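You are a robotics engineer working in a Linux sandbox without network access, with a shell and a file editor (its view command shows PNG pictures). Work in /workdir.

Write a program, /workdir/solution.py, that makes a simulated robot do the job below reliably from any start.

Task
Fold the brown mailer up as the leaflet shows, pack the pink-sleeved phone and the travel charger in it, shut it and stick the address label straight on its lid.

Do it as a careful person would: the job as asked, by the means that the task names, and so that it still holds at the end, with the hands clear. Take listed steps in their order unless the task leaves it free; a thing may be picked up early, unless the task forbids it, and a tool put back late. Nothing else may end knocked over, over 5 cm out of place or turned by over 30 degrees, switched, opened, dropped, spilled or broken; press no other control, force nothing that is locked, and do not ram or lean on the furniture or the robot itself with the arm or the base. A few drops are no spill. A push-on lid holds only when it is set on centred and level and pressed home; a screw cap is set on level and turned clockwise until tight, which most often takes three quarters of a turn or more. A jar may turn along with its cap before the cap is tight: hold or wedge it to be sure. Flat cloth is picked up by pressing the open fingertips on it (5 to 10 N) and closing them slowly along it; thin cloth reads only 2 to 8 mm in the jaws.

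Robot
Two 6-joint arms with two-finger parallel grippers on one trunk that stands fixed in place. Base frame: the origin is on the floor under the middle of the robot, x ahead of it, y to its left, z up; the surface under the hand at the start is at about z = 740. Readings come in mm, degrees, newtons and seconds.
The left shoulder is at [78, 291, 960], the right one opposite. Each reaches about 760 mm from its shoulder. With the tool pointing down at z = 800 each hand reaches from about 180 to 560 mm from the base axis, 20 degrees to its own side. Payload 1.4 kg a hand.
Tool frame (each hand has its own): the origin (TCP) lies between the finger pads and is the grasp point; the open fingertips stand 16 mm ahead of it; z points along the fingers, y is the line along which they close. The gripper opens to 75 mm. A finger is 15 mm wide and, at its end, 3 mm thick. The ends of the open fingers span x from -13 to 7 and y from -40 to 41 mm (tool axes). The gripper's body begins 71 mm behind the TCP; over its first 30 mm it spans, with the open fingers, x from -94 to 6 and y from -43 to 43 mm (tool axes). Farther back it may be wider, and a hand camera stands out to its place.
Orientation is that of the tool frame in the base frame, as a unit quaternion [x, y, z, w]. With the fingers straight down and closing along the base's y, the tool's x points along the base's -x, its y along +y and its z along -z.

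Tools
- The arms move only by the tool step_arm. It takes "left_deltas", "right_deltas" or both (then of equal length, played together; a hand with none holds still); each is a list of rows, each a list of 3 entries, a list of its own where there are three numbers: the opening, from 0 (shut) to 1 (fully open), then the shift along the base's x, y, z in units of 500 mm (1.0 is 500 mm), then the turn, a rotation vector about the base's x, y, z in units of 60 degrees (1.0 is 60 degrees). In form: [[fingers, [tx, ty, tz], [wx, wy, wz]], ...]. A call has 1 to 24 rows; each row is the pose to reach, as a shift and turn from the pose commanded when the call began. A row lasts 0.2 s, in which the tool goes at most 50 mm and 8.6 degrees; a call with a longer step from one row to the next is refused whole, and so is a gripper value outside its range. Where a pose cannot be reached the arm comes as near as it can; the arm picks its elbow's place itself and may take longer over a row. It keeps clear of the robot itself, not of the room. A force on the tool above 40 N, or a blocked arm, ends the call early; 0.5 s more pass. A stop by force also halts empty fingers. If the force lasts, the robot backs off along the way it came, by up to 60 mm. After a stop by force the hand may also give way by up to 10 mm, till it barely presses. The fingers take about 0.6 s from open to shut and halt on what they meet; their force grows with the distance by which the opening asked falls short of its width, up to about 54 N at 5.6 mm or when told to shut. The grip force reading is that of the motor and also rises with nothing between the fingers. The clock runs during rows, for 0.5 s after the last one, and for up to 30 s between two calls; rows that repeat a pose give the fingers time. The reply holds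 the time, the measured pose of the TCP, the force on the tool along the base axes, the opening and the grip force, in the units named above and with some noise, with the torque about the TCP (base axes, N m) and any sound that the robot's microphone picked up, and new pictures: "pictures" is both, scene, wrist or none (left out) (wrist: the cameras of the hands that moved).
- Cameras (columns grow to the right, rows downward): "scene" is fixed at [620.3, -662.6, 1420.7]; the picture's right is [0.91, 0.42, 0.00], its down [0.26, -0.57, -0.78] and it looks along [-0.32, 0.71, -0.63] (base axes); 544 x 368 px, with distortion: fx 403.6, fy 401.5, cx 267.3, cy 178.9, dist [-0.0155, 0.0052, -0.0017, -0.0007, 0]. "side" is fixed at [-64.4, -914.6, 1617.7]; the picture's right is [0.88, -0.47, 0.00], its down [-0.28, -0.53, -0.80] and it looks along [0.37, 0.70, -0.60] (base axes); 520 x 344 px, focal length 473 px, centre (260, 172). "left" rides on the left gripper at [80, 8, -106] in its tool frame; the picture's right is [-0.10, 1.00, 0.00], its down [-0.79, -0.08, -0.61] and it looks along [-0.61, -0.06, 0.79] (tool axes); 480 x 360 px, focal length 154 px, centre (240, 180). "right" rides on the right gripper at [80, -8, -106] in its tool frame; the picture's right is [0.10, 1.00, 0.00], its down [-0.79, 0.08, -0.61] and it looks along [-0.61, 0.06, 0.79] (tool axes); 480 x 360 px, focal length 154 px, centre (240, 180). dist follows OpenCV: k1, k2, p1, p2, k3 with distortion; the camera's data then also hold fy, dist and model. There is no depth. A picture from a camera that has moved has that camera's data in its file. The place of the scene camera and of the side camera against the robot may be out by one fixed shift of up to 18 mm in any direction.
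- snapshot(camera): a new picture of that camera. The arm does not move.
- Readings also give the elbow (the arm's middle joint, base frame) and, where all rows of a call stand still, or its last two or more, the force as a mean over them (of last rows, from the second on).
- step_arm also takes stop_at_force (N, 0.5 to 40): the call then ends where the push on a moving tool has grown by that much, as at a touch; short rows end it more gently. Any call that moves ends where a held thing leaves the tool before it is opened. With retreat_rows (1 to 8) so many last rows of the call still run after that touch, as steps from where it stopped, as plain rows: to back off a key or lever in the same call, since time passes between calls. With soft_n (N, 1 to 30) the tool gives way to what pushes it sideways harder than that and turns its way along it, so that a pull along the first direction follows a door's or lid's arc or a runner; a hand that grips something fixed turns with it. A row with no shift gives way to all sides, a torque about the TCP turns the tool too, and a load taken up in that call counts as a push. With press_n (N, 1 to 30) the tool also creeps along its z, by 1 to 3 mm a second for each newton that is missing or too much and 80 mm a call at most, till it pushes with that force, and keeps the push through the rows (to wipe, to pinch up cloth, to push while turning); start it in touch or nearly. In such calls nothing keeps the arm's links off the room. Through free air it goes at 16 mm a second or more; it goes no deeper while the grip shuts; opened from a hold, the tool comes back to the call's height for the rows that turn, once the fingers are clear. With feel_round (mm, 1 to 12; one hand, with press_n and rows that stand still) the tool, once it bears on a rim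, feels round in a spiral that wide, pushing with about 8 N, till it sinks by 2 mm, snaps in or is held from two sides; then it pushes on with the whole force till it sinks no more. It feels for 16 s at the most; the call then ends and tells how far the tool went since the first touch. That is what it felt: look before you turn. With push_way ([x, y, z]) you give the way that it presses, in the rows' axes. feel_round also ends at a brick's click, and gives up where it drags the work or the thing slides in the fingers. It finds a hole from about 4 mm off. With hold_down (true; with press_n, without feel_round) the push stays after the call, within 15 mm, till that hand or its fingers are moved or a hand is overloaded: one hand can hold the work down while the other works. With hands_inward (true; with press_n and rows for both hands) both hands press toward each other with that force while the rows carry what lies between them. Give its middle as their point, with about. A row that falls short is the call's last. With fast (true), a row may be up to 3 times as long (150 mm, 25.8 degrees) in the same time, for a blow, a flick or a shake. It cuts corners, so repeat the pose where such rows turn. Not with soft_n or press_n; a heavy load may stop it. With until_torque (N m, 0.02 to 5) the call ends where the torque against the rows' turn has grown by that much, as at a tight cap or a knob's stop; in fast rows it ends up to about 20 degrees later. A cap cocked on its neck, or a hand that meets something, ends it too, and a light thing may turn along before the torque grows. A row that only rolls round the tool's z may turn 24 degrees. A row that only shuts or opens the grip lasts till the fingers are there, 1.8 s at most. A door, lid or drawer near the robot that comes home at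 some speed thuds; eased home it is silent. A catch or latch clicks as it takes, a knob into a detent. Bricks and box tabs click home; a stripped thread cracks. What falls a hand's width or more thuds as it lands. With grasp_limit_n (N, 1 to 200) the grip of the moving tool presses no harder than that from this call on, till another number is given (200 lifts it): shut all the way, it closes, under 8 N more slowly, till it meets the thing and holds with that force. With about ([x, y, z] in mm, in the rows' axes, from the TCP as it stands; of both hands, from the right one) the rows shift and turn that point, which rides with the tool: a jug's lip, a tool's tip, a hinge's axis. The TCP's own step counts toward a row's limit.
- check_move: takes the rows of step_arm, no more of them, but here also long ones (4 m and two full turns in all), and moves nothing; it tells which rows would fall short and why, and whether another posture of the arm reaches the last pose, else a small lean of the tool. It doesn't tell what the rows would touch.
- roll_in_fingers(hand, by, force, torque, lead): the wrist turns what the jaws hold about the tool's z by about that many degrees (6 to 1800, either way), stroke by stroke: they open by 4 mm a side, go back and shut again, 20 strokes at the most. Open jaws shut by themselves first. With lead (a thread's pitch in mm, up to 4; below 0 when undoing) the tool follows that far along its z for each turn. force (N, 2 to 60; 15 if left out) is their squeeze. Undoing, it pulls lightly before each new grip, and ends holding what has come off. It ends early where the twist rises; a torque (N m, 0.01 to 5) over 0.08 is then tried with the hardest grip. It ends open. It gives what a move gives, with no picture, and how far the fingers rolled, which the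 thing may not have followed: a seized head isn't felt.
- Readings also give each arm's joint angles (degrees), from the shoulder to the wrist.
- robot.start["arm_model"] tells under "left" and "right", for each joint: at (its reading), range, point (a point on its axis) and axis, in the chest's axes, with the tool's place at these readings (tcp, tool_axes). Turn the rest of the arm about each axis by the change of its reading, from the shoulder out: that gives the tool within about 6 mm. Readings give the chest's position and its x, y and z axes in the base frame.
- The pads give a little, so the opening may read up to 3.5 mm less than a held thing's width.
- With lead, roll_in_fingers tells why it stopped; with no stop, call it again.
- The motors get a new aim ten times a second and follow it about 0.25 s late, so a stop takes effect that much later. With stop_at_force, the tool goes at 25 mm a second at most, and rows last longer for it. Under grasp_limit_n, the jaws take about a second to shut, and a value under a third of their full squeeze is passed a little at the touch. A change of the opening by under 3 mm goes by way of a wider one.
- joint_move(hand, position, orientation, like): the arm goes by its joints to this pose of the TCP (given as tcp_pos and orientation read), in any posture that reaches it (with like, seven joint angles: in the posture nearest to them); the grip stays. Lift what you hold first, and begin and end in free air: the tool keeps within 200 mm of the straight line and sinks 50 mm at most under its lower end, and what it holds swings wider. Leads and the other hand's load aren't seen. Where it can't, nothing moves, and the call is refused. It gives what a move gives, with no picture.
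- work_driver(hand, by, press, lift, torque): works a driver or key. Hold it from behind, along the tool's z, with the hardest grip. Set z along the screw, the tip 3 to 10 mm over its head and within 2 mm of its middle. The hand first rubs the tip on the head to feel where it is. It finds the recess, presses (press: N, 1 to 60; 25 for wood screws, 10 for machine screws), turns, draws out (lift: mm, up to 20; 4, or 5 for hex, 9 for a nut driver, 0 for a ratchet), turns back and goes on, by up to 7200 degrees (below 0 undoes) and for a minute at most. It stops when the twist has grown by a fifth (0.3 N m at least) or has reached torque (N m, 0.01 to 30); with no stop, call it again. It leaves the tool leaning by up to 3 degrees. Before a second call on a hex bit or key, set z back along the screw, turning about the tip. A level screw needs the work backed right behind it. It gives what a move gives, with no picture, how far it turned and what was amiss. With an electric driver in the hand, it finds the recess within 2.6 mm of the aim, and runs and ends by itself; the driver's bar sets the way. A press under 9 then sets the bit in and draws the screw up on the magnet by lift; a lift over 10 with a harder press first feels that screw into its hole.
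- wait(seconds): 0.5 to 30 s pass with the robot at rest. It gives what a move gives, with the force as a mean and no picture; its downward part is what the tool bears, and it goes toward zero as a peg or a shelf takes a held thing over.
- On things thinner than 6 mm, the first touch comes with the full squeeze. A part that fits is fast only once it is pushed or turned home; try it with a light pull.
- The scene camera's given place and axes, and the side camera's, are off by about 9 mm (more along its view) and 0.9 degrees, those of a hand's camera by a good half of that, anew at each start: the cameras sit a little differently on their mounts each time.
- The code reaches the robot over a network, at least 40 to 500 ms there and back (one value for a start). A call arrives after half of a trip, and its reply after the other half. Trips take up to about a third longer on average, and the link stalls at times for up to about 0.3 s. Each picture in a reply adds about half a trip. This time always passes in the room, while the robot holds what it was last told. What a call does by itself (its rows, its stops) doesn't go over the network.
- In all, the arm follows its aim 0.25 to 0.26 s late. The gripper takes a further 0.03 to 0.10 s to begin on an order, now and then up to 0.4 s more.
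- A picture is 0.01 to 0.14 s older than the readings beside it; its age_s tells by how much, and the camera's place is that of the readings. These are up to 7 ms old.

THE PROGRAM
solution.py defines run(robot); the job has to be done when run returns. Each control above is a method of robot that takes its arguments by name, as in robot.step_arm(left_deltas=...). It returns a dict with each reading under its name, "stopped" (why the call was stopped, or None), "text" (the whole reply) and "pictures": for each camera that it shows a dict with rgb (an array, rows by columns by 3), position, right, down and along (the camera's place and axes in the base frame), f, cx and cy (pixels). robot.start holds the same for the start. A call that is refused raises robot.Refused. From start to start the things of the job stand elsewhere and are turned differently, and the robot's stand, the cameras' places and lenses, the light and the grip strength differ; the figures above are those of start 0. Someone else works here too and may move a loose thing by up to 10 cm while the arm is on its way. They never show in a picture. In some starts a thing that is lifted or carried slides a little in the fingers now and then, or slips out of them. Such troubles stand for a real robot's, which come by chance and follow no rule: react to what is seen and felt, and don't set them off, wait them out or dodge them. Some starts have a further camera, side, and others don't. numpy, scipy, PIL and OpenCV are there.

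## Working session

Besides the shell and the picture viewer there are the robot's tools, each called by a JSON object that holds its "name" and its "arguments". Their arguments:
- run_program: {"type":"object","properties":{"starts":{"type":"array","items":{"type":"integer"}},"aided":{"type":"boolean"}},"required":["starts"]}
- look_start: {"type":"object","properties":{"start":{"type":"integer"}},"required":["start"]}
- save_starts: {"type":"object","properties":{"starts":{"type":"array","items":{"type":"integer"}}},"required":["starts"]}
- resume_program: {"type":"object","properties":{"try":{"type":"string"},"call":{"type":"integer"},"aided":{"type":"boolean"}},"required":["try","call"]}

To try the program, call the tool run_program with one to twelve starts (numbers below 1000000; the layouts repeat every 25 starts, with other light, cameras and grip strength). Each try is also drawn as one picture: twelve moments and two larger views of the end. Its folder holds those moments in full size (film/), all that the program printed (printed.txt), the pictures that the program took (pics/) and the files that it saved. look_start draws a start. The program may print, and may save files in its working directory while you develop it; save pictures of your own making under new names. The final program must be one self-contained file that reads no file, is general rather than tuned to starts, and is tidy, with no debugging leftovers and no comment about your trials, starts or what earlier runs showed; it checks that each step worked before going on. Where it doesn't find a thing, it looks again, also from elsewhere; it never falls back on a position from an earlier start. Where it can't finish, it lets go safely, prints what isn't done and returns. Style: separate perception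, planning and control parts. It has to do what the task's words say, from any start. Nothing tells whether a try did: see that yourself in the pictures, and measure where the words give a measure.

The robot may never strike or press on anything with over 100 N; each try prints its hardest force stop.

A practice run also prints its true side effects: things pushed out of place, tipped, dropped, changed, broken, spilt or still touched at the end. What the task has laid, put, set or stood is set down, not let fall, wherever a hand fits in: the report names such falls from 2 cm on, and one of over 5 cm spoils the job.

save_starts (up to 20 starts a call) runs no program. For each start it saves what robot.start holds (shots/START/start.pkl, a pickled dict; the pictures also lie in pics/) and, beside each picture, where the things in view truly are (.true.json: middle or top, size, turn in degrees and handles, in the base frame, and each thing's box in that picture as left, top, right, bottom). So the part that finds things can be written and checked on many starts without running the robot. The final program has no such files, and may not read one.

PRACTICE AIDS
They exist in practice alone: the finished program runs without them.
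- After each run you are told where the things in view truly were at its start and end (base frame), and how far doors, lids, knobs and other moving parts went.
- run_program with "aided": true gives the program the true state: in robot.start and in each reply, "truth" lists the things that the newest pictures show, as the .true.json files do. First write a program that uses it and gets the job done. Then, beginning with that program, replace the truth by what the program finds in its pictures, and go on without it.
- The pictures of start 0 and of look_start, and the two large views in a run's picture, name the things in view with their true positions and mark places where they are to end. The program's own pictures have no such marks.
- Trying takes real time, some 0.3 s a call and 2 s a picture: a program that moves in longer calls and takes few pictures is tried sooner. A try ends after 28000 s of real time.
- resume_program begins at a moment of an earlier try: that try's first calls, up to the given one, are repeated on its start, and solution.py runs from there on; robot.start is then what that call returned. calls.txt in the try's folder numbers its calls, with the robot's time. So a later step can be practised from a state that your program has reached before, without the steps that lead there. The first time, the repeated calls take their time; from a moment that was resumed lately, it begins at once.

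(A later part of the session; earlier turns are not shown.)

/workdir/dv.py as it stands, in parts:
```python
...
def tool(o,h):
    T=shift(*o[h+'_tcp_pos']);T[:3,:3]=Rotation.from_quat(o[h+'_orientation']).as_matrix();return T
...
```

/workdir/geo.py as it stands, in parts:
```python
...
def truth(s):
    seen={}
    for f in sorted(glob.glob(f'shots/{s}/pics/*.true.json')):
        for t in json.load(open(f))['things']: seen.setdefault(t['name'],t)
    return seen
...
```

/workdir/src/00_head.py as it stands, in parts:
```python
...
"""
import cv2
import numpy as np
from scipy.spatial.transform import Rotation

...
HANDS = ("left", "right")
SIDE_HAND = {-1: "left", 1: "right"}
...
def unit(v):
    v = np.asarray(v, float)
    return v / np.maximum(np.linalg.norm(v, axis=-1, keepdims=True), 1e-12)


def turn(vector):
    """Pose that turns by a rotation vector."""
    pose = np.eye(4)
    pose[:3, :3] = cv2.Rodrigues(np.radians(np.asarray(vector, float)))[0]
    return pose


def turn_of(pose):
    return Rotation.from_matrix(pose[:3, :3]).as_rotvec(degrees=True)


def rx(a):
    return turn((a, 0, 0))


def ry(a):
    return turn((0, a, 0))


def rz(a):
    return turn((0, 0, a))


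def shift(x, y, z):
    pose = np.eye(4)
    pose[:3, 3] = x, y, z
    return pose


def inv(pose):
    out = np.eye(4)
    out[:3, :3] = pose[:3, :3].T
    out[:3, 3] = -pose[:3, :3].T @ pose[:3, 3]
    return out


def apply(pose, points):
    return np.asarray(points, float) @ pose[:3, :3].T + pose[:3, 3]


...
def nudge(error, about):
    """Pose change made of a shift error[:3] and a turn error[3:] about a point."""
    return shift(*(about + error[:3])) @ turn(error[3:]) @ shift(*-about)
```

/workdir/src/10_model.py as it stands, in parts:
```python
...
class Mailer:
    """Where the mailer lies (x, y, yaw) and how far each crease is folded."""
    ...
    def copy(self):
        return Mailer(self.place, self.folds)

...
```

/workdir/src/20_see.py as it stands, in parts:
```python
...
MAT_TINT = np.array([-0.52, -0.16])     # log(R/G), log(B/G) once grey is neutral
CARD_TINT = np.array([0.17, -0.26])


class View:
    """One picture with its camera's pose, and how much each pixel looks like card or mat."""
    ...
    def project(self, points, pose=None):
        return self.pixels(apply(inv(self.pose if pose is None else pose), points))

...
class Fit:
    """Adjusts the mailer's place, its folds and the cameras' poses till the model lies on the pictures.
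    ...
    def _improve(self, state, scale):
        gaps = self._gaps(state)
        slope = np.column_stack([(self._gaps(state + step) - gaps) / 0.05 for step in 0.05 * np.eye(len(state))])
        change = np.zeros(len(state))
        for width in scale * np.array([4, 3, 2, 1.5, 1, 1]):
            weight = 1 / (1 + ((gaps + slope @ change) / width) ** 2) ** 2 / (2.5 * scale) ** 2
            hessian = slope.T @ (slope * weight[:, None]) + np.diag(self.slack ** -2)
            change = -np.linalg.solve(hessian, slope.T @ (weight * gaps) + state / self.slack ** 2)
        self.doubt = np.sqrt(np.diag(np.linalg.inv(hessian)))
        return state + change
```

```bash
cd /workdir
cat > src/30_arm.py <<'E'


# ============================================================================ arm control

JOINTS = [0, 1, 3, 4, 5, 6]                                     # the third reading is a fixed joint
COMPLIANCE = np.array([0.72, 0.72, 0.72, 5.4, 5.4, 5.4])        # motor control, degrees per N m
FLEX = np.array([0.0, 0.05, 0.05, 0.65, 1.3, 0.0])              # beyond the motor, degrees per N m
FRICTION = np.array([0.18, 0.45, 0.42, 0.28, 0.3, 0.3])         # degrees by which a joint trails
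TIP = shift(4.5, 0, 16)                                         # between the fingertips, in the tool frame
OPEN = 75.0
FAST, BRISK, SLOW = 40.0, 15.0, 5.0                             # mm per row

Stop = namedtuple("Stop", "pose gap step push", defaults=(None, FAST, (0, 0, 0)))
Stop.__doc__ = "A fingertip pose to reach, the opening, the pace, and the force (N) to exert there."


class Trouble(Exception):
    """A step did not go as planned."""


def blend(a, b, share):
    pose = turn(share * turn_of(b @ inv(a))) @ a
    pose[:3, 3] = a[:3, 3] + share * (b[:3, 3] - a[:3, 3])
    return pose


def difference(a, b):
    """Shift and turn that lead from pose b to pose a."""
    return np.concatenate([a[:3, 3] - b[:3, 3], turn_of(a @ inv(b))])


class Arm:
    """Kinematics of one arm, both as its motors read them and as calibrated."""

    SLACK = np.array([3.0] * 6 + [15, 15, 8, 0.4, 0.4, 1.5] + [4, 4, 4, 0.5, 0.5, 0.5])

    def __init__(self, hand, start):
        model = start["arm_model"][hand]
        chest = shift(*start["chest position"])
        chest[:3, :3] = Rotation.from_matrix(np.transpose(start["chest axes"])).as_matrix()
        self.hand = hand
        self.zero = np.array(model["at"])[JOINTS]
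        self.limits = np.array(model["range"])[JOINTS].T
        self.points = apply(chest, np.array(model["point"])[JOINTS])
        self.axes = unit(np.array(model["axis"])[JOINTS]) @ chest[:3, :3].T
        self.tool = shift(*model["tcp"])
        self.tool[:3, :3] = Rotation.from_matrix(np.transpose(model["tool_axes"])).as_matrix()
        self.tool = chest @ self.tool
        self.set_errors(np.zeros(18))

    def set_errors(self, errors):
        """Joint offsets, the error of the arm's foot and that of the camera's mount."""
        self.errors = errors
        self.foot = nudge(errors[6:12], self.points[0])
        self.mount = nudge(errors[12:], np.zeros(3))

    def chain(self, q):
        """Tool pose as read, with each joint's place and axis."""
        pose, points, axes = np.eye(4), np.empty((6, 3)), np.empty((6, 3))
        for k in range(6):
            points[k], axes[k] = pose[:3, :3] @ self.points[k] + pose[:3, 3], pose[:3, :3] @ self.axes[k]
            step = turn(self.axes[k] * (q[k] - self.zero[k]))
            step[:3, 3] = self.points[k] - step[:3, :3] @ self.points[k]
            pose = pose @ step
        return pose @ self.tool, points, axes

    def levers(self, q):
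        """Joint torques (N m) per newton on the fingertip, one row for each joint."""
        pose, points, axes = self.chain(q)
        return np.cross(axes, (pose @ TIP)[:3, 3] - points) / 1000

    def tip(self, q, load=0.0):
        """True fingertip pose at these motor angles, with `load` as outer torques on the joints."""
        pose, points, axes = self.chain(q)
        weight = np.cross(axes, apply(pose, (0, 0, -80)) - points)[:, 2] * -0.008
        return self.foot @ self.chain(q + self.errors[:6] + FLEX * (weight + load))[0] @ TIP

    def camera(self, q, read, load=0.0):
        """True pose of the hand's camera, given its pose as read."""
        return self.tip(q, load) @ inv(self.chain(q)[0] @ TIP) @ read @ self.mount

    def solve(self, goal, q, forward=None):
        """Motor angles near q that give this fingertip pose, and how far they miss it."""
        forward = forward or self.tip
        for _ in range(25):
            miss = difference(goal, forward(q))
            if np.abs(miss).max() < 0.05:
                break
            pose, points, axes = self.chain(q)
            slope = np.vstack([np.radians(np.cross(axes, (pose @ TIP)[:3, 3] - points)).T, axes.T])
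            change = np.linalg.solve(slope.T @ slope + 0.002 * np.eye(6), slope.T @ miss)
            q = np.clip(q + change * min(1, 30 / np.abs(change).max()), *self.limits)
        return q, np.abs(miss).max()

    def calibrate(self, sightings, fingertips):
        """Fit the errors to camera poses found in pictures and to the fingertips seen in them.

        A sighting is (motor angles, camera pose as read, view with the pose found, its covariance).
        """
        q, read, view, _ = sightings[0]
        nominal = inv(self.chain(q)[0]) @ read
        floor = np.diag([0.6 ** 2] * 3 + [0.2 ** 2] * 3)
        weights = [np.linalg.cholesky(np.linalg.inv(cover + floor)).T for *_, cover in sightings]

        def misses(errors):
            self.set_errors(errors)
            out = []
            for (q, read, view, _), weight in zip(sightings, weights):
                change = view.pose @ inv(self.camera(q, read))
                out.append(weight @ np.concatenate([apply(change, view.pivot) - view.pivot, turn_of(change)]))
            return np.array(out)

        def residuals(errors):
            seen = misses(errors).ravel()
            tips = (view.project(SEEN_FINGERTIPS, nominal @ self.mount) - fingertips) / 0.5
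            return np.concatenate([seen, tips.ravel(), errors / self.SLACK])

        errors = self.errors
        for loss in ("soft_l1", "cauchy"):
            errors = least_squares(residuals, errors, loss=loss, f_scale=2.0, x_scale=self.SLACK, ftol=1e-4).x
        return np.sqrt(np.mean(misses(errors) ** 2, axis=1))


class Hand:
    """What one arm was told and what it reads."""

    def __init__(self, name, start):
        self.name, self.arm = name, Arm(name, start)
        self.read(start)
        self.opening = self.gap
        self.forget_aim()

    def read(self, reply):
        pose = shift(*reply[f"{self.name}_tcp_pos"])
        pose[:3, :3] = Rotation.from_quat(reply[f"{self.name}_orientation"]).as_matrix()
        q = np.array(reply[f"{self.name}_joint angles"])[JOINTS]
        self.q = self.arm.solve(pose @ TIP, q, lambda a: self.arm.chain(a)[0] @ TIP)[0]
        self.gap = reply[f"{self.name}_finger_gap"]

    def forget_aim(self):
        """Take the motors' aim to be where they stand."""
        self.aim, self.plan, self.lead = self.q.copy(), self.q.copy(), np.zeros(6)
        self.goal, self.push = self.arm.tip(self.q), np.zeros(3)

    @property
    def load(self):
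        """Outer torques on the joints."""
        return (self.q - self.aim + FRICTION * self.lead) / COMPLIANCE

    @property
    def pose(self):
        return self.arm.tip(self.q, self.load)

    @property
    def place(self):
        return self.pose[:3, 3]

    @property
    def force(self):
        """Force that the fingertip exerts, from how far the joints trail their aim."""
        weight = COMPLIANCE / FRICTION
        return -np.linalg.lstsq(self.arm.levers(self.q) * weight[:, None], self.load * weight, rcond=None)[0]

    def rows(self, stops):
        """Aims and openings, row by row, that lead through these stops."""
        rows, goal, push, plan, lead, opening = [], self.goal, self.push, self.plan, self.lead, self.opening
        for stop in stops:
            way = difference(stop.pose, goal)
            travel = np.linalg.norm(way[:3]) + 4 * np.linalg.norm(stop.push - push)
            count = int(max(1, np.ceil(travel / stop.step), np.ceil(np.linalg.norm(way[3:]) / 7)))
            for share in np.arange(1, count + 1) / count:
                force = push + share * (stop.push - push)
                torque = self.arm.levers(plan) @ force
                q, miss = self.arm.solve(blend(goal, stop.pose, share), plan, lambda a: self.arm.tip(a, -torque))
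                if miss > 3:
                    raise Trouble(f"the {self.name} hand cannot reach {np.round(stop.pose[:3, 3])}")
                lead, plan = np.clip(lead + (q - plan) / 0.1, -1, 1), q
                aim = np.clip(q + FRICTION * lead + COMPLIANCE * torque, *self.arm.limits)
                rows.append((aim, opening if stop.gap is None else opening + share * (stop.gap - opening)))
            goal, push, opening = stop.pose, np.array(stop.push, float), rows[-1][1]
        return rows, (goal, push, plan, lead)

    def deltas(self, rows):
        start = self.arm.chain(self.aim)[0]
        ways = [difference(self.arm.chain(aim)[0], start) for aim, _ in rows]
        return [[float(np.clip(gap / OPEN, 0, 1)), (way[:3] / 500).tolist(), (way[3:] / 60).tolist()]
                for way, (_, gap) in zip(ways, rows)]


class Rig:
    """Both hands and the cameras."""

    def __init__(self, robot):
        self.robot = robot
        self.hands = {name: Hand(name, robot.start) for name in HANDS}
        self.heard = ""

    def __getitem__(self, name):
        return self.hands[name]

    def _take(self, reply):
        for hand in self.hands.values():
            hand.read(reply)
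        self.heard += reply["text"]
        return reply

    def move(self, paths, **options):
        """Lead each hand named in `paths` through its stop or list of stops."""
        plans = {name: self[name].rows([s] if isinstance(s, Stop) else s) for name, s in paths.items()}
        count = max(len(rows) for rows, _ in plans.values())
        for first in range(0, count, 24):
            part = {name: (rows + rows[-1:] * count)[first:min(first + 24, count)] for name, (rows, _) in plans.items()}
            deltas = {f"{name}_deltas": self[name].deltas(rows) for name, rows in part.items()}
            reply = self._take(self.robot.step_arm(**deltas, **options))
            for name, rows in part.items():
                self[name].aim, self[name].opening = rows[-1]
            if reply["stopped"] or "short" in reply["text"] or "reach" in reply["text"]:
                for name in paths:
                    self[name].forget_aim()
                raise Trouble(reply["stopped"] or "a hand fell short of its goal")
        for name, (_, end) in plans.items():
            hand = self[name]
            hand.goal, hand.push, hand.plan, hand.lead = end

    def anchor(self, name):
        """In free air: give the motors an aim that is known exactly."""
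        hand = self[name]
        pose = hand.arm.chain(hand.q)[0]
        hand.forget_aim()
        self._take(self.robot.joint_move(hand=name, position=pose[:3, 3].tolist(),
                                         orientation=Rotation.from_matrix(pose[:3, :3]).as_quat().tolist()))

    def trace(self, name, stops, limit=12.0, press=None):
        """Follow the stops one call at a time, each time adding the force that the work resists with.

        With `press`, the downward force is that instead of what is felt.
        """
        hand = self[name]
        for stop in stops:
            force = hand.force
            if press is not None:
                force[2] = 0
            force *= min(1, limit / max(np.linalg.norm(force), 1e-6))
            self.move({name: stop._replace(push=force - (0, 0, press or 0))})

    def look(self, name):
        """A new picture of one camera, or None if the robot has no such camera."""
        try:
            picture = self.robot.snapshot(camera=name)["pictures"][name]
        except self.robot.Refused:
            return None
        view = View(name, picture)
        if name in HANDS:
            hand = self[name]
            view.read, view.q = view.pose, hand.q
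            view.pose = hand.arm.camera(hand.q, view.read, hand.load)
            view.pivot, view.slack = hand.place, np.array([1.2] * 3 + [0.3] * 3)
        return view
E
python3 - <<'E'
import re
p='/workdir/src/00_head.py';s=open(p).read()
s=s.replace("import cv2\nimport numpy as np\n","from collections import namedtuple\n\nimport cv2\nimport numpy as np\nfrom scipy.optimize import least_squares\n")
s=s.replace("return Rotation.from_matrix(pose[:3, :3]).as_rotvec(degrees=True)","return np.degrees(cv2.Rodrigues(np.ascontiguousarray(pose[:3, :3]))[0][:, 0])")
open(p,'w').write(s)
p='/workdir/src/20_see.py';s=open(p).read()
s=s.replace("        self.doubt = np.sqrt(np.diag(np.linalg.inv(hessian)))\n","        self.covariance = np.linalg.inv(hessian)\n        self.doubt = np.sqrt(np.diag(self.covariance))\n")
s=s.replace("CARD_TINT = np.array([0.17, -0.26])\n","CARD_TINT = np.array([0.17, -0.26])\nSEEN_FINGERTIPS = np.array([[6.9, -39.2, 16.0], [6.9, 39.2, 16.0]])    # open gripper, tool frame\n")
s+='''

def find_fingertips(views):
    """Pixels of both open fingertips: the dark spikes that stay put while the scene behind changes."""
    top, left, zoom = 120, 170, 6
    grey = np.median([view.rgb[top:top + 80, left:left + 140].mean(-1) for view in views], axis=0)
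    large = cv2.resize(grey.astype(np.float32), None, fx=zoom, fy=zoom, interpolation=cv2.INTER_CUBIC)
    dark = large < (np.percentile(grey[55:], 8) + np.median(grey[:25])) / 2
    labels = cv2.connectedComponents(dark.astype(np.uint8))[1]
    tips = []
    for half in np.split(labels[-1], 2):
        rows, columns = np.nonzero(labels == np.bincount(half[half > 0], minlength=1).argmax())
        end = rows < rows.min() + 1.5 * zoom
        tips.append(((columns[end].mean() + 0.5) / zoom - 0.5 + left, rows.min() / zoom - 0.5 + top))
    return np.array(tips)
'''
open(p,'w').write(s)
E
cat > src/40_plan.py <<'E'


# ============================================================================ planning

UPRIGHT = np.array([[0, -1, 0, 0], [-1, 0, 0, 0], [0, 0, -1, 0], [0, 0, 0, 1.0]])
FACING_ROBOT = -90.0        # the mailer's yaw with its front wall toward the robot


def stance(side, u, v, z, heading=0.0, pitch=0.0, roll=0.0, finger=0.0):
    """Fingertip pose in the mailer's frame, given as for its right side and mirrored for the left.

    Upright, the fingers point down and close along u, with the camera toward the front. Roll leans
    the hand outward, pitch leans it to the front, heading turns it so that it looks inward.
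    The point given lies `finger` mm from the middle toward the outer finger.
    """
    return (shift(side * u, v, z) @ rz(side * heading) @ rx(pitch) @ ry(side * roll)
            @ shift(-side * finger, 0, 0) @ UPRIGHT)


CALIBRATION_STANCES = [        # u, v, z, heading, pitch, roll
    (130, -40, 130, 0, 10, 0), (170, 20, 90, 10, -5, 45), (110, 70, 60, -10, -10, 40), (90, -60, 60, 60, 15, 10),
    (120, -40, 60, 90, -15, -10), (100, -90, 70, 35, 20, 35), (100, -20, 70, -20, 25, 5),
]
E
cat > src/dev.py <<'E'


import pickle, base64, zlib, time
np.set_printoptions(precision=1,suppress=True,linewidth=200)
class Spy:
    def __init__(s,robot):
        s.r=robot;s.start=robot.start;s.Refused=robot.Refused;s.log=[];s.truth={};s.n=N0;s.tag='';s.rig=None;s.note('start',{},robot.start)
    def note(s,f,k,o):
        for t in (o.get('truth') or []): s.truth[t['name']]=t
        s.log.append(dict(f=f,n=s.n,tag=s.tag,o=o))
    def __getattr__(s,f):
        def call(**k):
            s.n+=1;o=getattr(s.r,f)(**k);s.note(f,k,o)
            extra=[l for l in o['text'].split('\n') if l and not l.startswith(('stops so','t:','left_','right_','chest','left joints','right joints','truth','picture'))]
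            if extra and f!='snapshot': print('  #%d'%s.n,f,' / '.join(extra)[:220])
            return o
        return call
    def box(s):
        b=s.truth['brown mailer'];return [*b['centre'][:2],b['yaw']]
    def angles(s):
        sh=lambda n:''.join(w[0] for w in n.split()[2:]) if n!='brown mailer lid' else 'lid'
        b=s.truth.get('brown mailer',{})
        return '%s %s t%s '%(b.get('centre'),b.get('yaw'),b.get('tilt'))+' '.join('%s=%.0f'%(sh(n),t['now']) for n,t in s.truth.items() if 'now' in t and abs(t['now'])>0.9)
def checkpoint(job,name):
    r=job.rig.robot;job.rig.robot=None;job.rig.heard=''
    def plain(x):
        if isinstance(x,dict): return {k:plain(v) for k,v in x.items()}
        if type(x).__module__==Rig.__module__ and hasattr(x,'__dict__') and not isinstance(x,tuple): return ('@',type(x).__name__,plain(x.__dict__))
        return x
    pickle.dump(dict(n=r.n,job=plain(job),truth=r.truth),open(f'cp_{name}.pkl','wb'));job.rig.robot=r
    print('CP',name,r.n)
def restore(spy):
    def build(x):
        if isinstance(x,dict): return {k:build(v) for k,v in x.items()}
        if isinstance(x,tuple) and len(x)==3 and isinstance(x[0],str) and x[0]=='@':
            o=object.__new__(globals()[x[1]]);o.__dict__.update(build(x[2]));return o
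        return x
    d=pickle.loads(zlib.decompress(base64.b64decode(STATE)));job=build(d['job']);job.rig.robot=spy;spy.truth=d['truth'];return job
def tell(job,tag,*names,pic=None):
    r=job.rig.robot;r.tag=tag
    if pic: [r.snapshot(camera=c) for c in pic.split()]
    B=inv(job.mailer.pose);s=tag
    for h in names:
        H=job.rig[h];s+=f' {h[0]}{apply(B,H.place)} e{B[:3,:3]@(H.place-H.goal[:3,3])} F{B[:3,:3]@H.force} g{H.gap:.0f}'
    print(s,'|',r.angles() if pic else '')
    r.log[-1]['tips']={h:(job.rig[h].pose,job.rig[h].gap) for h in HANDS}
def run(robot):
    spy=Spy(robot);t=time.time()
    try: experiment(restore(spy) if STATE else Job(spy),spy)
    except Exception:
        import traceback;print(traceback.format_exc()[-900:])
    pickle.dump(spy.log,open('log.pkl','wb'));print('calls',spy.n,'real %.0f'%(time.time()-t))
E
cat > mk.py <<'E'
import sys,glob,pickle,zlib,base64
# mk.py EXP [RUN CP]: build solution.py from the modules, the dev harness and an experiment
src=''.join(open(f).read() for f in sorted(glob.glob('src/[0-9]*.py')))
if sys.argv[1]!='final':
    st,n='',0
    if len(sys.argv)>2:
        r=sys.argv[2].split('_');d=sorted(glob.glob(f'runs/{int(r[0]):03d}_*{r[1] if r[1:] else ""}'))[0];b=open(f'{d}/cp_{sys.argv[3]}.pkl','rb').read();st=base64.b64encode(zlib.compress(b)).decode();n=pickle.loads(b)['n'];print('resume',d[5:],n)
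    src+=open('src/dev.py').read()+f'\nSTATE="{st}"\nN0={n}\n'+open(f'src/{sys.argv[1]}.py').read()
compile(src,'solution.py','exec');open('solution.py','w').write(src)
E
cat > src/50_job.py <<'E'


# ============================================================================ the job

class Job:
    def __init__(self, robot):
        self.rig = Rig(robot)
        self.mailer = None

    def at(self, side, *where, gap=None, step=FAST, push=(0, 0, 0), **turns):
        """A stop for the hand on this side, given in the mailer's frame (see stance)."""
        pose = self.mailer.pose
        force = pose[:3, :3] @ (side * push[0], push[1], push[2])
        return Stop(pose @ stance(side, *where, **turns), gap, step, force)

    def calibrate(self):
        """Learn each arm's errors from its views of the flat blank."""
        sightings = {name: [] for name in HANDS}
        for where in CALIBRATION_STANCES:
            self.rig.move({name: self.at(side, *where, gap=OPEN) for side, name in SIDE_HAND.items()})
            for name in HANDS:
                view = self.rig.look(name)
                view.slack = np.array([10.0] * 3 + [4.0] * 3)
                fit = Fit([view], self.mailer, (0, 0, 0), reaches=(25, 18, 12, 7, 4, 3, 3))
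                if fit.inliers > 60 and fit.share > 0.75:
                    sightings[name].append((view.q, view.read, view, fit.covariance[3:, 3:]))
        for name in HANDS:
            hand = self.rig[name]
            misses = hand.arm.calibrate(sightings[name], find_fingertips([s[2] for s in sightings[name]]))
            hand.goal = hand.arm.tip(hand.plan)
            print(name, misses, hand.arm.errors)
E
cat > src/x1.py <<'E'
def experiment(job,r):
    G=job.rig;job.mailer=Mailer(r.box())
    for h in HANDS: G.anchor(h);tell(job,'anchor',h)
    job.calibrate()
    G.move({h:job.at(s,150,-30,120,0,10,10) for s,h in SIDE_HAND.items()});tell(job,'home',*HANDS)
    checkpoint(job,'cal')
    # touch tests: height of the table and flex under load
    for s,h in SIDE_HAND.items():
        for roll in (0,50):
            G.move({h:[job.at(s,190,-80,30,0,0,roll,gap=0),job.at(s,190,-80,6,0,0,roll,step=BRISK)]});tell(job,'over',h)
            for f in (3,8,15):
                G.move({h:job.at(s,190,-80,0,0,0,roll,step=SLOW,push=(0,0,-f))});tell(job,'press%d'%f,h)
                v=G.look(h);v.slack=np.array([5.]*3+[2.]*3);P=v.pose;F=Fit([v],job.mailer,(0,0,0),reaches=(10,7,4,3));D=v.pose@inv(P)
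                print('    seen-est',job.mailer.pose[:3,:3].T@(apply(D,v.pivot)-v.pivot),turn_of(D),F.inliers,F.doubt[3:6])
            G.move({h:job.at(s,190,-80,40,0,0,roll,step=BRISK)})
        G.move({h:job.at(s,150,-30,120,0,10,10)})
E
python3 mk.py x1
```

```text
(no output)
```

{"name": "run_program", "arguments": {"starts": [17], "aided": true}}

```text
start 17: the program ran to its end; ended at 21 s after 15 calls; force stops 0; side effects: none; picture: runs/012_start17/film.png
truly, at the start (base frame, mm): brown mailer middle [378.0, 92.0, 741.0], turned -89.0 degrees; pink-sleeved phone middle [335.0, 391.0, 748.0], turned 88.0 degrees; brown mailer inside top [382.0, 92.0, 743.0], turned -89.0 degrees; travel charger middle [476.0, 354.0, 749.0], turned 65.0 degrees; address label middle [330.0, -287.0, 815.0], turned -82.0 degrees; brown mailer right front ear middle [296.0, -29.0, 741.0], turned to -0.0 degrees (shut 90.0, open 0.0); brown mailer right wall top middle [381.0, -68.0, 741.0], turned to 0.0 degrees (shut 90.0, open 0.0); brown mailer right outer wall middle [380.0, -35.0, 741.0], turned to -0.0 degrees (shut 90.0, open 0.0); brown mailer right inner wall middle [381.0, -100.0, 741.0], turned to 0.0 degrees (shut 90.0, open 0.0); brown mailer front wall middle [293.0, 91.0, 741.0], turned to -0.0 degrees (shut 90.0, open 0.0); brown mailer left front ear middle [292.0, 210.0, 741.0], turned to -0.0 degrees (shut 90.0, open 0.0); brown mailer left inner wall middle [375.0, 284.0, 741.0], turned to 0.0 degrees (shut 90.0, open 0.0); brown mailer right back ear middle [464.0, -26.0, 741.0], turned to 0.0 degrees (shut 90.0, open 0.0); brown mailer left wall top middle [375.0, 252.0, 741.0], turned to 0.0 degrees (shut 90.0, open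 0.0); brown mailer left outer wall middle [376.0, 220.0, 741.0], turned to -0.0 degrees (shut 90.0, open 0.0); label feeder middle [372.0, -280.0, 777.0], turned -82.0 degrees
truly, at the end (base frame, mm): brown mailer middle [378.0, 92.0, 741.0], turned -89.0 degrees; pink-sleeved phone middle [335.0, 391.0, 748.0], turned 88.0 degrees; brown mailer inside top [382.0, 92.0, 743.0], turned -89.0 degrees; travel charger middle [476.0, 354.0, 749.0], turned 65.0 degrees; address label middle [330.0, -287.0, 815.0], turned -82.0 degrees; brown mailer right front ear middle [296.0, -29.0, 741.0], turned to -0.0 degrees (shut 90.0, open 0.0); brown mailer left front ear middle [292.0, 210.0, 741.0], turned to -0.0 degrees (shut 90.0, open 0.0); brown mailer right outer wall middle [380.0, -35.0, 741.0], turned to -0.0 degrees (shut 90.0, open 0.0); brown mailer left outer wall middle [376.0, 220.0, 741.0], turned to -0.0 degrees (shut 90.0, open 0.0); brown mailer right wall top middle [381.0, -68.0, 741.0], turned to 0.0 degrees (shut 90.0, open 0.0); brown mailer left wall top middle [375.0, 252.0, 741.0], turned to 0.0 degrees (shut 90.0, open 0.0); brown mailer front wall middle [293.0, 91.0, 741.0], turned to -0.0 degrees (shut 90.0, open 0.0); brown mailer right inner wall middle [381.0, -100.0, 741.0], turned to 0.0 degrees (shut 90.0, open 0.0); brown mailer left inner wall middle [375.0, 284.0, 741.0], turned to 0.0 degrees (shut 90.0, open 0.0); brown mailer right back ear middle [464.0, -26.0, 741.0], turned to 0.0 degrees (shut 90.0, open 0.0); brown mailer left back ear middle [460.0, 213.0, 741.0], turned to 0.0 degrees (shut 90.0, open 0.0)
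truly, parts that move: brown mailer right front ear turns from 90 (shut) to 0 (open) degrees: -0 at the start, -0 to -0 on the way, -0 at the end; brown mailer right wall top turns from 90 (shut) to 0 (open) degrees: 0 at the start, 0 to 0 on the way, 0 at the end; brown mailer right outer wall turns from 90 (shut) to 0 (open) degrees: -0 at the start, -0 to -0 on the way, -0 at the end; brown mailer right inner wall turns from 90 (shut) to 0 (open) degrees: 0 at the start, 0 to 0 on the way, 0 at the end; brown mailer front wall turns from 90 (shut) to 0 (open) degrees: -0 at the start, -0 to -0 on the way, -0 at the end; brown mailer left front ear turns from 90 (shut) to 0 (open) degrees: -0 at the start, -0 to -0 on the way, -0 at the end; brown mailer left inner wall turns from 90 (shut) to 0 (open) degrees: 0 at the start, 0 to 0 on the way, 0 at the end; brown mailer right back ear turns from 90 (shut) to 0 (open) degrees: 0 at the start, 0 to 0 on the way, 0 at the end
anchor l[-185.9 -100.9  260.2] e[ 0.1  0.1 -0. ] F[-0. -0. -0.] g75 | 
anchor r[ 142.3 -116.   198.9] e[0. 0. 0.] F[0. 0. 0.] g75 | 
  #15 step_arm left hand out of reach, approached as far as the arm can: row 3 (row 3: the arm would meet the other arm; short by 2.0 mm and 4.0 degrees) / right hand out of reach, approached as far as the arm can: row 3 (row 3: the ar
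Traceback (most recent call last):
  File "solution.py", line 754, in run
    try: experiment(restore(spy) if STATE else Job(spy),spy)
         ~~~~~~~~~~^^^^^^^^^^^^^^^^^^^^^^^^^^^^^^^^^^^^^^^^^
  File "solution.py", line 764, in experiment
    job.calibrate()
    ~~~~~~~~~~~~~^^
  File "solution.py", line 694, in calibrate
    self.rig.move({name: self.at(side, *where, gap=OPEN) for side, name in SIDE_HAND.items()})
    ~~~~~~~~~~~~~^^^^^^^^^^^^^^^^^^^^^^^^^^^^^^^^^^^^^^^^^^^^^^^^^^^^^^^^^^^^^^^^^^^^^^^^^^^^^
  File "solution.py", line 613, in move
    raise Trouble(reply["stopped"] or "a hand fell short of its goal")
<run_path>.Trouble: a hand fell short of its goal

calls 15 real 32
```

```bash
cd /workdir; python3 - <<'E'
p='/workdir/src/50_job.py';s=open(p).read()
a=s.index("        sightings = {name");
s=s[:a]+'''        self.park(-1, 1)
        for side, name in SIDE_HAND.items():
            hand, sightings = self.rig[name], []
            for where in CALIBRATION_STANCES:
                self.rig.move({name: self.at(side, *where, gap=OPEN)})
                view = self.rig.look(name)
                view.slack = np.array([10.0] * 3 + [4.0] * 3)
                fit = Fit([view], self.mailer, (0, 0, 0), reaches=(25, 18, 12, 7, 4, 3, 3))
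                if fit.inliers > 60 and fit.share > 0.75:
                    sightings.append((view.q, view.read, view, fit.covariance[3:, 3:]))
            misses = hand.arm.calibrate(sightings, find_fingertips([s[2] for s in sightings]))
            hand.goal = hand.arm.tip(hand.plan)
            print(name, misses, hand.arm.errors)
            self.park(side)

    def park(self, *sides):
        self.rig.move({SIDE_HAND[side]: self.at(side, 210, -40, 150, 10, 5, 10) for side in sides})
'''
open(p,'w').write(s)
p='/workdir/src/40_plan.py';s=open(p).read()
a=s.index("CALIBRATION_STANCES")
s=s[:a]+'''CALIBRATION_STANCES = [        # u, v, z, heading, pitch, roll
    (170, 20, 90, 10, -5, 45), (90, 70, 60, -10, -10, 40), (30, -10, 80, 0, 20, 5), (70, -60, 60, 55, 15, 10),
    (120, -20, 70, 85, -15, -10), (100, -90, 70, 35, 20, 35), (130, -40, 120, -15, 10, 0),
]
'''
open(p,'w').write(s)
E
sed -i 's/    G.move({h:job.at(s,150,-30,120,0,10,10) for s,h in SIDE_HAND.items()});tell/    tell/; s/G.move({h:job.at(s,150,-30,120,0,10,10)})/job.park(s)/' src/x1.py; python3 mk.py x1
```

```text
(no output)
```

{"name": "run_program", "arguments": {"starts": [17], "aided": true}}

```text
start 17: the program ran to its end; ended at 102 s after 67 calls; force stops 0; side effects: none; picture: runs/013_start17/film.png
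truly, at the start (base frame, mm): brown mailer middle [378.0, 92.0, 741.0], turned -89.0 degrees; pink-sleeved phone middle [335.0, 391.0, 748.0], turned 88.0 degrees; brown mailer inside top [382.0, 92.0, 743.0], turned -89.0 degrees; travel charger middle [476.0, 354.0, 749.0], turned 65.0 degrees; address label middle [330.0, -287.0, 815.0], turned -82.0 degrees; brown mailer right front ear middle [296.0, -29.0, 741.0], turned to -0.0 degrees (shut 90.0, open 0.0); brown mailer right wall top middle [381.0, -68.0, 741.0], turned to 0.0 degrees (shut 90.0, open 0.0); brown mailer right outer wall middle [380.0, -35.0, 741.0], turned to -0.0 degrees (shut 90.0, open 0.0); brown mailer right inner wall middle [381.0, -100.0, 741.0], turned to 0.0 degrees (shut 90.0, open 0.0); brown mailer front wall middle [293.0, 91.0, 741.0], turned to -0.0 degrees (shut 90.0, open 0.0); brown mailer left front ear middle [292.0, 210.0, 741.0], turned to -0.0 degrees (shut 90.0, open 0.0); brown mailer left inner wall middle [375.0, 284.0, 741.0], turned to 0.0 degrees (shut 90.0, open 0.0); brown mailer right back ear middle [464.0, -26.0, 741.0], turned to 0.0 degrees (shut 90.0, open 0.0); brown mailer left wall top middle [375.0, 252.0, 741.0], turned to 0.0 degrees (shut 90.0, open 0.0); brown mailer left outer wall middle [376.0, 220.0, 741.0], turned to -0.0 degrees (shut 90.0, open 0.0); label feeder middle [372.0, -280.0, 777.0], turned -82.0 degrees
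truly, at the end (base frame, mm): brown mailer middle [378.0, 92.0, 741.0], turned -89.0 degrees; pink-sleeved phone middle [382.0, 477.0, 749.0], turned 88.0 degrees; brown mailer inside top [382.0, 92.0, 743.0], turned -89.0 degrees; travel charger middle [476.0, 354.0, 749.0], turned 65.0 degrees; address label middle [330.0, -287.0, 815.0], turned -82.0 degrees; brown mailer left inner wall middle [375.0, 284.0, 741.0], turned to 0.0 degrees (shut 90.0, open 0.0); brown mailer right inner wall middle [381.0, -100.0, 741.0], turned to 0.0 degrees (shut 90.0, open 0.0); brown mailer left wall top middle [375.0, 252.0, 741.0], turned to 0.0 degrees (shut 90.0, open 0.0); brown mailer right wall top middle [381.0, -68.0, 741.0], turned to 0.0 degrees (shut 90.0, open 0.0); brown mailer left outer wall middle [376.0, 220.0, 741.0], turned to -0.0 degrees (shut 90.0, open 0.0); brown mailer right outer wall middle [380.0, -35.0, 741.0], turned to -0.0 degrees (shut 90.0, open 0.0); brown mailer left front ear middle [292.0, 210.0, 741.0], turned to -0.0 degrees (shut 90.0, open 0.0); brown mailer right front ear middle [296.0, -29.0, 741.0], turned to -0.0 degrees (shut 90.0, open 0.0); label feeder middle [372.0, -280.0, 777.0], turned -82.0 degrees; brown mailer left back ear middle [460.0, 213.0, 741.0], turned to 0.0 degrees (shut 90.0, open 0.0); brown mailer right back ear middle [464.0, -26.0, 741.0], turned to 0.0 degrees (shut 90.0, open 0.0)
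truly, parts that move: brown mailer right front ear turns from 90 (shut) to 0 (open) degrees: -0 at the start, -0 to -0 on the way, -0 at the end; brown mailer right wall top turns from 90 (shut) to 0 (open) degrees: 0 at the start, 0 to 0 on the way, 0 at the end; brown mailer right outer wall turns from 90 (shut) to 0 (open) degrees: -0 at the start, -0 to -0 on the way, -0 at the end; brown mailer right inner wall turns from 90 (shut) to 0 (open) degrees: 0 at the start, 0 to 0 on the way, 0 at the end; brown mailer front wall turns from 90 (shut) to 0 (open) degrees: -0 at the start, -0 to -0 on the way, -0 at the end; brown mailer left front ear turns from 90 (shut) to 0 (open) degrees: -0 at the start, -0 to -0 on the way, -0 at the end; brown mailer left inner wall turns from 90 (shut) to 0 (open) degrees: 0 at the start, 0 to 0 on the way, 0 at the end; brown mailer right back ear turns from 90 (shut) to 0 (open) degrees: 0 at the start, 0 to 0 on the way, 0 at the end
anchor l[-185.9 -100.9  260.2] e[ 0.1  0.1 -0. ] F[-0. -0. -0.] g75 | 
anchor r[ 142.3 -116.   198.9] e[0. 0. 0.] F[0. 0. 0.] g75 | 
left [0.6 0.7 0.6 0.3 0.7 0.9 0.5] [ -0.   -0.    0.4  -6.9   0.1  -1.2 -27.8  -2.4   7.1   0.2  -0.2   0.    1.2  -4.5   5.8  -0.1   0.5   0.1]
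right [0.5 0.8 0.7 0.3 1.  0.4 0.5] [-0.3  0.7  0.2  0.3 -2.   3.5  3.1 -4.   1.2 -0.2 -1.2 -0.1 -2.  -1.5 -6.9 -0.   0.1  0.3]
home l[-210.   -39.1  148.7] e[ 0.   0.9 -1.3] F[-0.1  0.   0.4] g75 r[210.4 -40.8 150.4] e[ 0.4 -0.8  0.4] F[-0.1  0.1 -0.3] g75 | 
CP cal 33
over l[-190.   -82.9    5.7] e[-0.  -2.9 -0.3] F[-0.   0.3  0.4] g0 | 
press3 l[-190.8  -81.8    1.8] e[-0.8 -1.8  1.8] F[ 0.2 -0.  -4.1] g0 | 
    seen-est [-0.7  0.2 -0.1] [ 0.1 -0.2  0.4] 108 [0.8 0.6 1.3]
press8 l[-190.8  -82.5    2.3] e[-0.8 -2.5  2.3] F[ 0.2 -0.  -9.6] g0 | 
    seen-est [-0.7  0.9 -0.7] [ 0.2 -0.4  0.3] 111 [0.7 0.6 1.1]
press15 l[-191.2  -83.3    3.2] e[-1.2 -3.3  3.2] F[  0.2  -0.1 -17.2] g0 | 
    seen-est [-0.5  1.5 -1.1] [ 0.2 -0.6  0.3] 109 [0.8 0.6 1.3]
over l[-191.   -80.5    5.7] e[-1.  -0.5 -0.3] F[ 0.7 -0.1 -0.4] g0 | 
press3 l[-192.5  -78.9    3.2] e[-2.5  1.1  3.2] F[ 2.2 -0.2 -5. ] g0 | 
    seen-est [-1.1  1.6 -1.4] [ 0.3 -0.1  0.3] 159 [1.3 2.5 1.3]
press8 l[-191.2  -79.1    3.8] e[-1.2  0.9  3.8] F[ 1.4  0.2 -9.9] g0 | 
    seen-est [-1.7  1.7 -2.1] [ 0.6 -0.1  0.5] 156 [1.5 2.6 1.4]
press15 l[-189.   -79.7    7.1] e[1.  0.3 7.1] F[  1.2  -0.  -17.3] g0 | 
    seen-est [-3.   2.5 -5.3] [ 1.4 -0.4  0.3] 160 [1.4 2.6 1.4]
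over r[191.7 -83.1   7.3] e[ 1.7 -3.1  1.3] F[-0.1  0.2 -0.7] g0 | 
press3 r[191.2 -82.6   2.2] e[ 1.2 -2.6  2.2] F[-0.1  0.1 -4. ] g0 | 
    seen-est [0.9 0.  0.5] [-0.  -0.1 -0.4] 103 [1.7 0.8 1.9]
press8 r[191.  -83.    2.4] e[ 1.  -3.   2.4] F[-0.1  0.2 -9. ] g0 | 
    seen-est [1.1 0.2 0.4] [-0.1 -0.2 -0.4] 102 [1.7 0.8 1.9]
press15 r[190.6 -83.3   2.6] e[ 0.6 -3.3  2.6] F[ -0.1   0.2 -16.2] g0 | 
    seen-est [ 1.7  0.6 -0.2] [-0.1 -0.4 -0.4] 102 [1.7 0.8 1.8]
over r[188.6 -79.6  11.1] e[-1.4  0.4  5.1] F[-0.5  0.  -1.2] g0 | 
press3 r[189.  -79.4   8.7] e[-1.   0.6  8.7] F[-1.2  1.4 -3.5] g0 | 
    seen-est [ 0.6  0.5 -0.9] [-0.  -0.1 -0.2] 145 [1.6 2.6 1.6]
press8 r[191.8 -78.4   3.9] e[1.8 1.6 3.9] F[-0.5  1.7 -5.9] g0 | 
    seen-est [ 0.9  0.5 -1.1] [-0.2 -0.2 -0.3] 142 [1.7 2.7 1.6]
press15 r[189.7 -80.    7. ] e[-0.3 -0.   7. ] F[ -0.5   1.9 -14. ] g0 | 
    seen-est [ 2.7  1.8 -4.1] [-1.2 -0.5 -0.7] 147 [1.8 2.8 1.6]
calls 67 real 109
```

```bash
cd /workdir; cat runs/013*/printed.txt
```

```text
anchor l[-185.9 -100.9  260.2] e[ 0.1  0.1 -0. ] F[-0. -0. -0.] g75 | 
anchor r[ 142.3 -116.   198.9] e[0. 0. 0.] F[0. 0. 0.] g75 | 
left [0.6 0.7 0.6 0.3 0.7 0.9 0.5] [ -0.   -0.    0.4  -6.9   0.1  -1.2 -27.8  -2.4   7.1   0.2  -0.2   0.    1.2  -4.5   5.8  -0.1   0.5   0.1]
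right [0.5 0.8 0.7 0.3 1.  0.4 0.5] [-0.3  0.7  0.2  0.3 -2.   3.5  3.1 -4.   1.2 -0.2 -1.2 -0.1 -2.  -1.5 -6.9 -0.   0.1  0.3]
home l[-210.   -39.1  148.7] e[ 0.   0.9 -1.3] F[-0.1  0.   0.4] g75 r[210.4 -40.8 150.4] e[ 0.4 -0.8  0.4] F[-0.1  0.1 -0.3] g75 | 
CP cal 33
over l[-190.   -82.9    5.7] e[-0.  -2.9 -0.3] F[-0.   0.3  0.4] g0 | 
press3 l[-190.8  -81.8    1.8] e[-0.8 -1.8  1.8] F[ 0.2 -0.  -4.1] g0 | 
    seen-est [-0.7  0.2 -0.1] [ 0.1 -0.2  0.4] 108 [0.8 0.6 1.3]
press8 l[-190.8  -82.5    2.3] e[-0.8 -2.5  2.3] F[ 0.2 -0.  -9.6] g0 | 
    seen-est [-0.7  0.9 -0.7] [ 0.2 -0.4  0.3] 111 [0.7 0.6 1.1]
press15 l[-191.2  -83.3    3.2] e[-1.2 -3.3  3.2] F[  0.2  -0.1 -17.2] g0 | 
    seen-est [-0.5  1.5 -1.1] [ 0.2 -0.6  0.3] 109 [0.8 0.6 1.3]
over l[-191.   -80.5    5.7] e[-1.  -0.5 -0.3] F[ 0.7 -0.1 -0.4] g0 | 
press3 l[-192.5  -78.9    3.2] e[-2.5  1.1  3.2] F[ 2.2 -0.2 -5. ] g0 | 
    seen-est [-1.1  1.6 -1.4] [ 0.3 -0.1  0.3] 159 [1.3 2.5 1.3]
press8 l[-191.2  -79.1    3.8] e[-1.2  0.9  3.8] F[ 1.4  0.2 -9.9] g0 | 
    seen-est [-1.7  1.7 -2.1] [ 0.6 -0.1  0.5] 156 [1.5 2.6 1.4]
press15 l[-189.   -79.7    7.1] e[1.  0.3 7.1] F[  1.2  -0.  -17.3] g0 | 
    seen-est [-3.   2.5 -5.3] [ 1.4 -0.4  0.3] 160 [1.4 2.6 1.4]
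over r[191.7 -83.1   7.3] e[ 1.7 -3.1  1.3] F[-0.1  0.2 -0.7] g0 | 
press3 r[191.2 -82.6   2.2] e[ 1.2 -2.6  2.2] F[-0.1  0.1 -4. ] g0 | 
    seen-est [0.9 0.  0.5] [-0.  -0.1 -0.4] 103 [1.7 0.8 1.9]
press8 r[191.  -83.    2.4] e[ 1.  -3.   2.4] F[-0.1  0.2 -9. ] g0 | 
    seen-est [1.1 0.2 0.4] [-0.1 -0.2 -0.4] 102 [1.7 0.8 1.9]
press15 r[190.6 -83.3   2.6] e[ 0.6 -3.3  2.6] F[ -0.1   0.2 -16.2] g0 | 
    seen-est [ 1.7  0.6 -0.2] [-0.1 -0.4 -0.4] 102 [1.7 0.8 1.8]
over r[188.6 -79.6  11.1] e[-1.4  0.4  5.1] F[-0.5  0.  -1.2] g0 | 
press3 r[189.  -79.4   8.7] e[-1.   0.6  8.7] F[-1.2  1.4 -3.5] g0 | 
    seen-est [ 0.6  0.5 -0.9] [-0.  -0.1 -0.2] 145 [1.6 2.6 1.6]
press8 r[191.8 -78.4   3.9] e[1.8 1.6 3.9] F[-0.5  1.7 -5.9] g0 | 
    seen-est [ 0.9  0.5 -1.1] [-0.2 -0.2 -0.3] 142 [1.7 2.7 1.6]
press15 r[189.7 -80.    7. ] e[-0.3 -0.   7. ] F[ -0.5   1.9 -14. ] g0 | 
    seen-est [ 2.7  1.8 -4.1] [-1.2 -0.5 -0.7] 147 [1.8 2.8 1.6]
calls 67 real 109
```

```bash
cd /workdir; python3 - <<'E'
p='/workdir/src/30_arm.py';s=open(p).read()
s=s.replace("FLEX = np.array([0.0, 0.05, 0.05, 0.65, 1.3, 0.0])              # beyond the motor, degrees per N m\n","FLEX = np.array([0.05, 0.05, 0.05, 0.75, 0.75, 0.75])           # beyond the motor, degrees per N m\nSAG = np.array([0.0, 0.05, 0.05, 0.65, 1.3, 0.0])               # the same under the gripper's own weight\n")
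s=s.replace("FLEX * (weight + load))","SAG * weight + FLEX * load)").replace("shift(4.5, 0, 16)  ","shift(4.5, 0, 17.5)")
open(p,'w').write(s)
p='/workdir/src/50_job.py';s=open(p).read()
s=s.replace("            print(name, misses, hand.arm.errors)\n","")
open(p,'w').write(s)
E
cat > src/x2.py <<'E'
def experiment(job,r):
    G=job.rig;job.mailer=Mailer(r.box())
    for h in HANDS: G.anchor(h)
    job.calibrate()
    checkpoint(job,'cal')
    A=lambda s,u,v,z,**k: job.at(s,u,v,z,0,10,20,**k)
    G.move({h:[A(s,110,0,40,gap=0),A(s,110,0,8,step=BRISK),A(s,110,0,3,step=SLOW,push=(0,0,-4))] for s,h in SIDE_HAND.items()});tell(job,'press',*HANDS,pic='scene')
    P0={h:G[h].goal.copy() for h in HANDS};c=job.mailer.pose[:3,3]
    for k,(dy,a) in enumerate([(10,0),(20,0),(40,0),(60,0),(60,5),(60,10),(60,20),(60,10),(60,0),(60,0)]):
        D=shift(0,dy,0)@shift(*c)@rz(a)@shift(*-c);S={}
        for h in HANDS:
            P=P0[h].copy();P[:3,3]=apply(D,P[:3,3]);f=G[h].force;f[2]=-4;S[h]=Stop(P,None,8,f)
        G.move(S);tell(job,f'drag{dy},{a}',*HANDS,pic='scene' if k in(3,6,9) else None)
    G.move({h:Stop(shift(0,0,40)@G[h].pose,None,BRISK) for h in HANDS});job.park(-1,1);tell(job,'end',pic='scene')
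    checkpoint(job,'moved')
E
python3 mk.py x2
```

```text
(no output)
```

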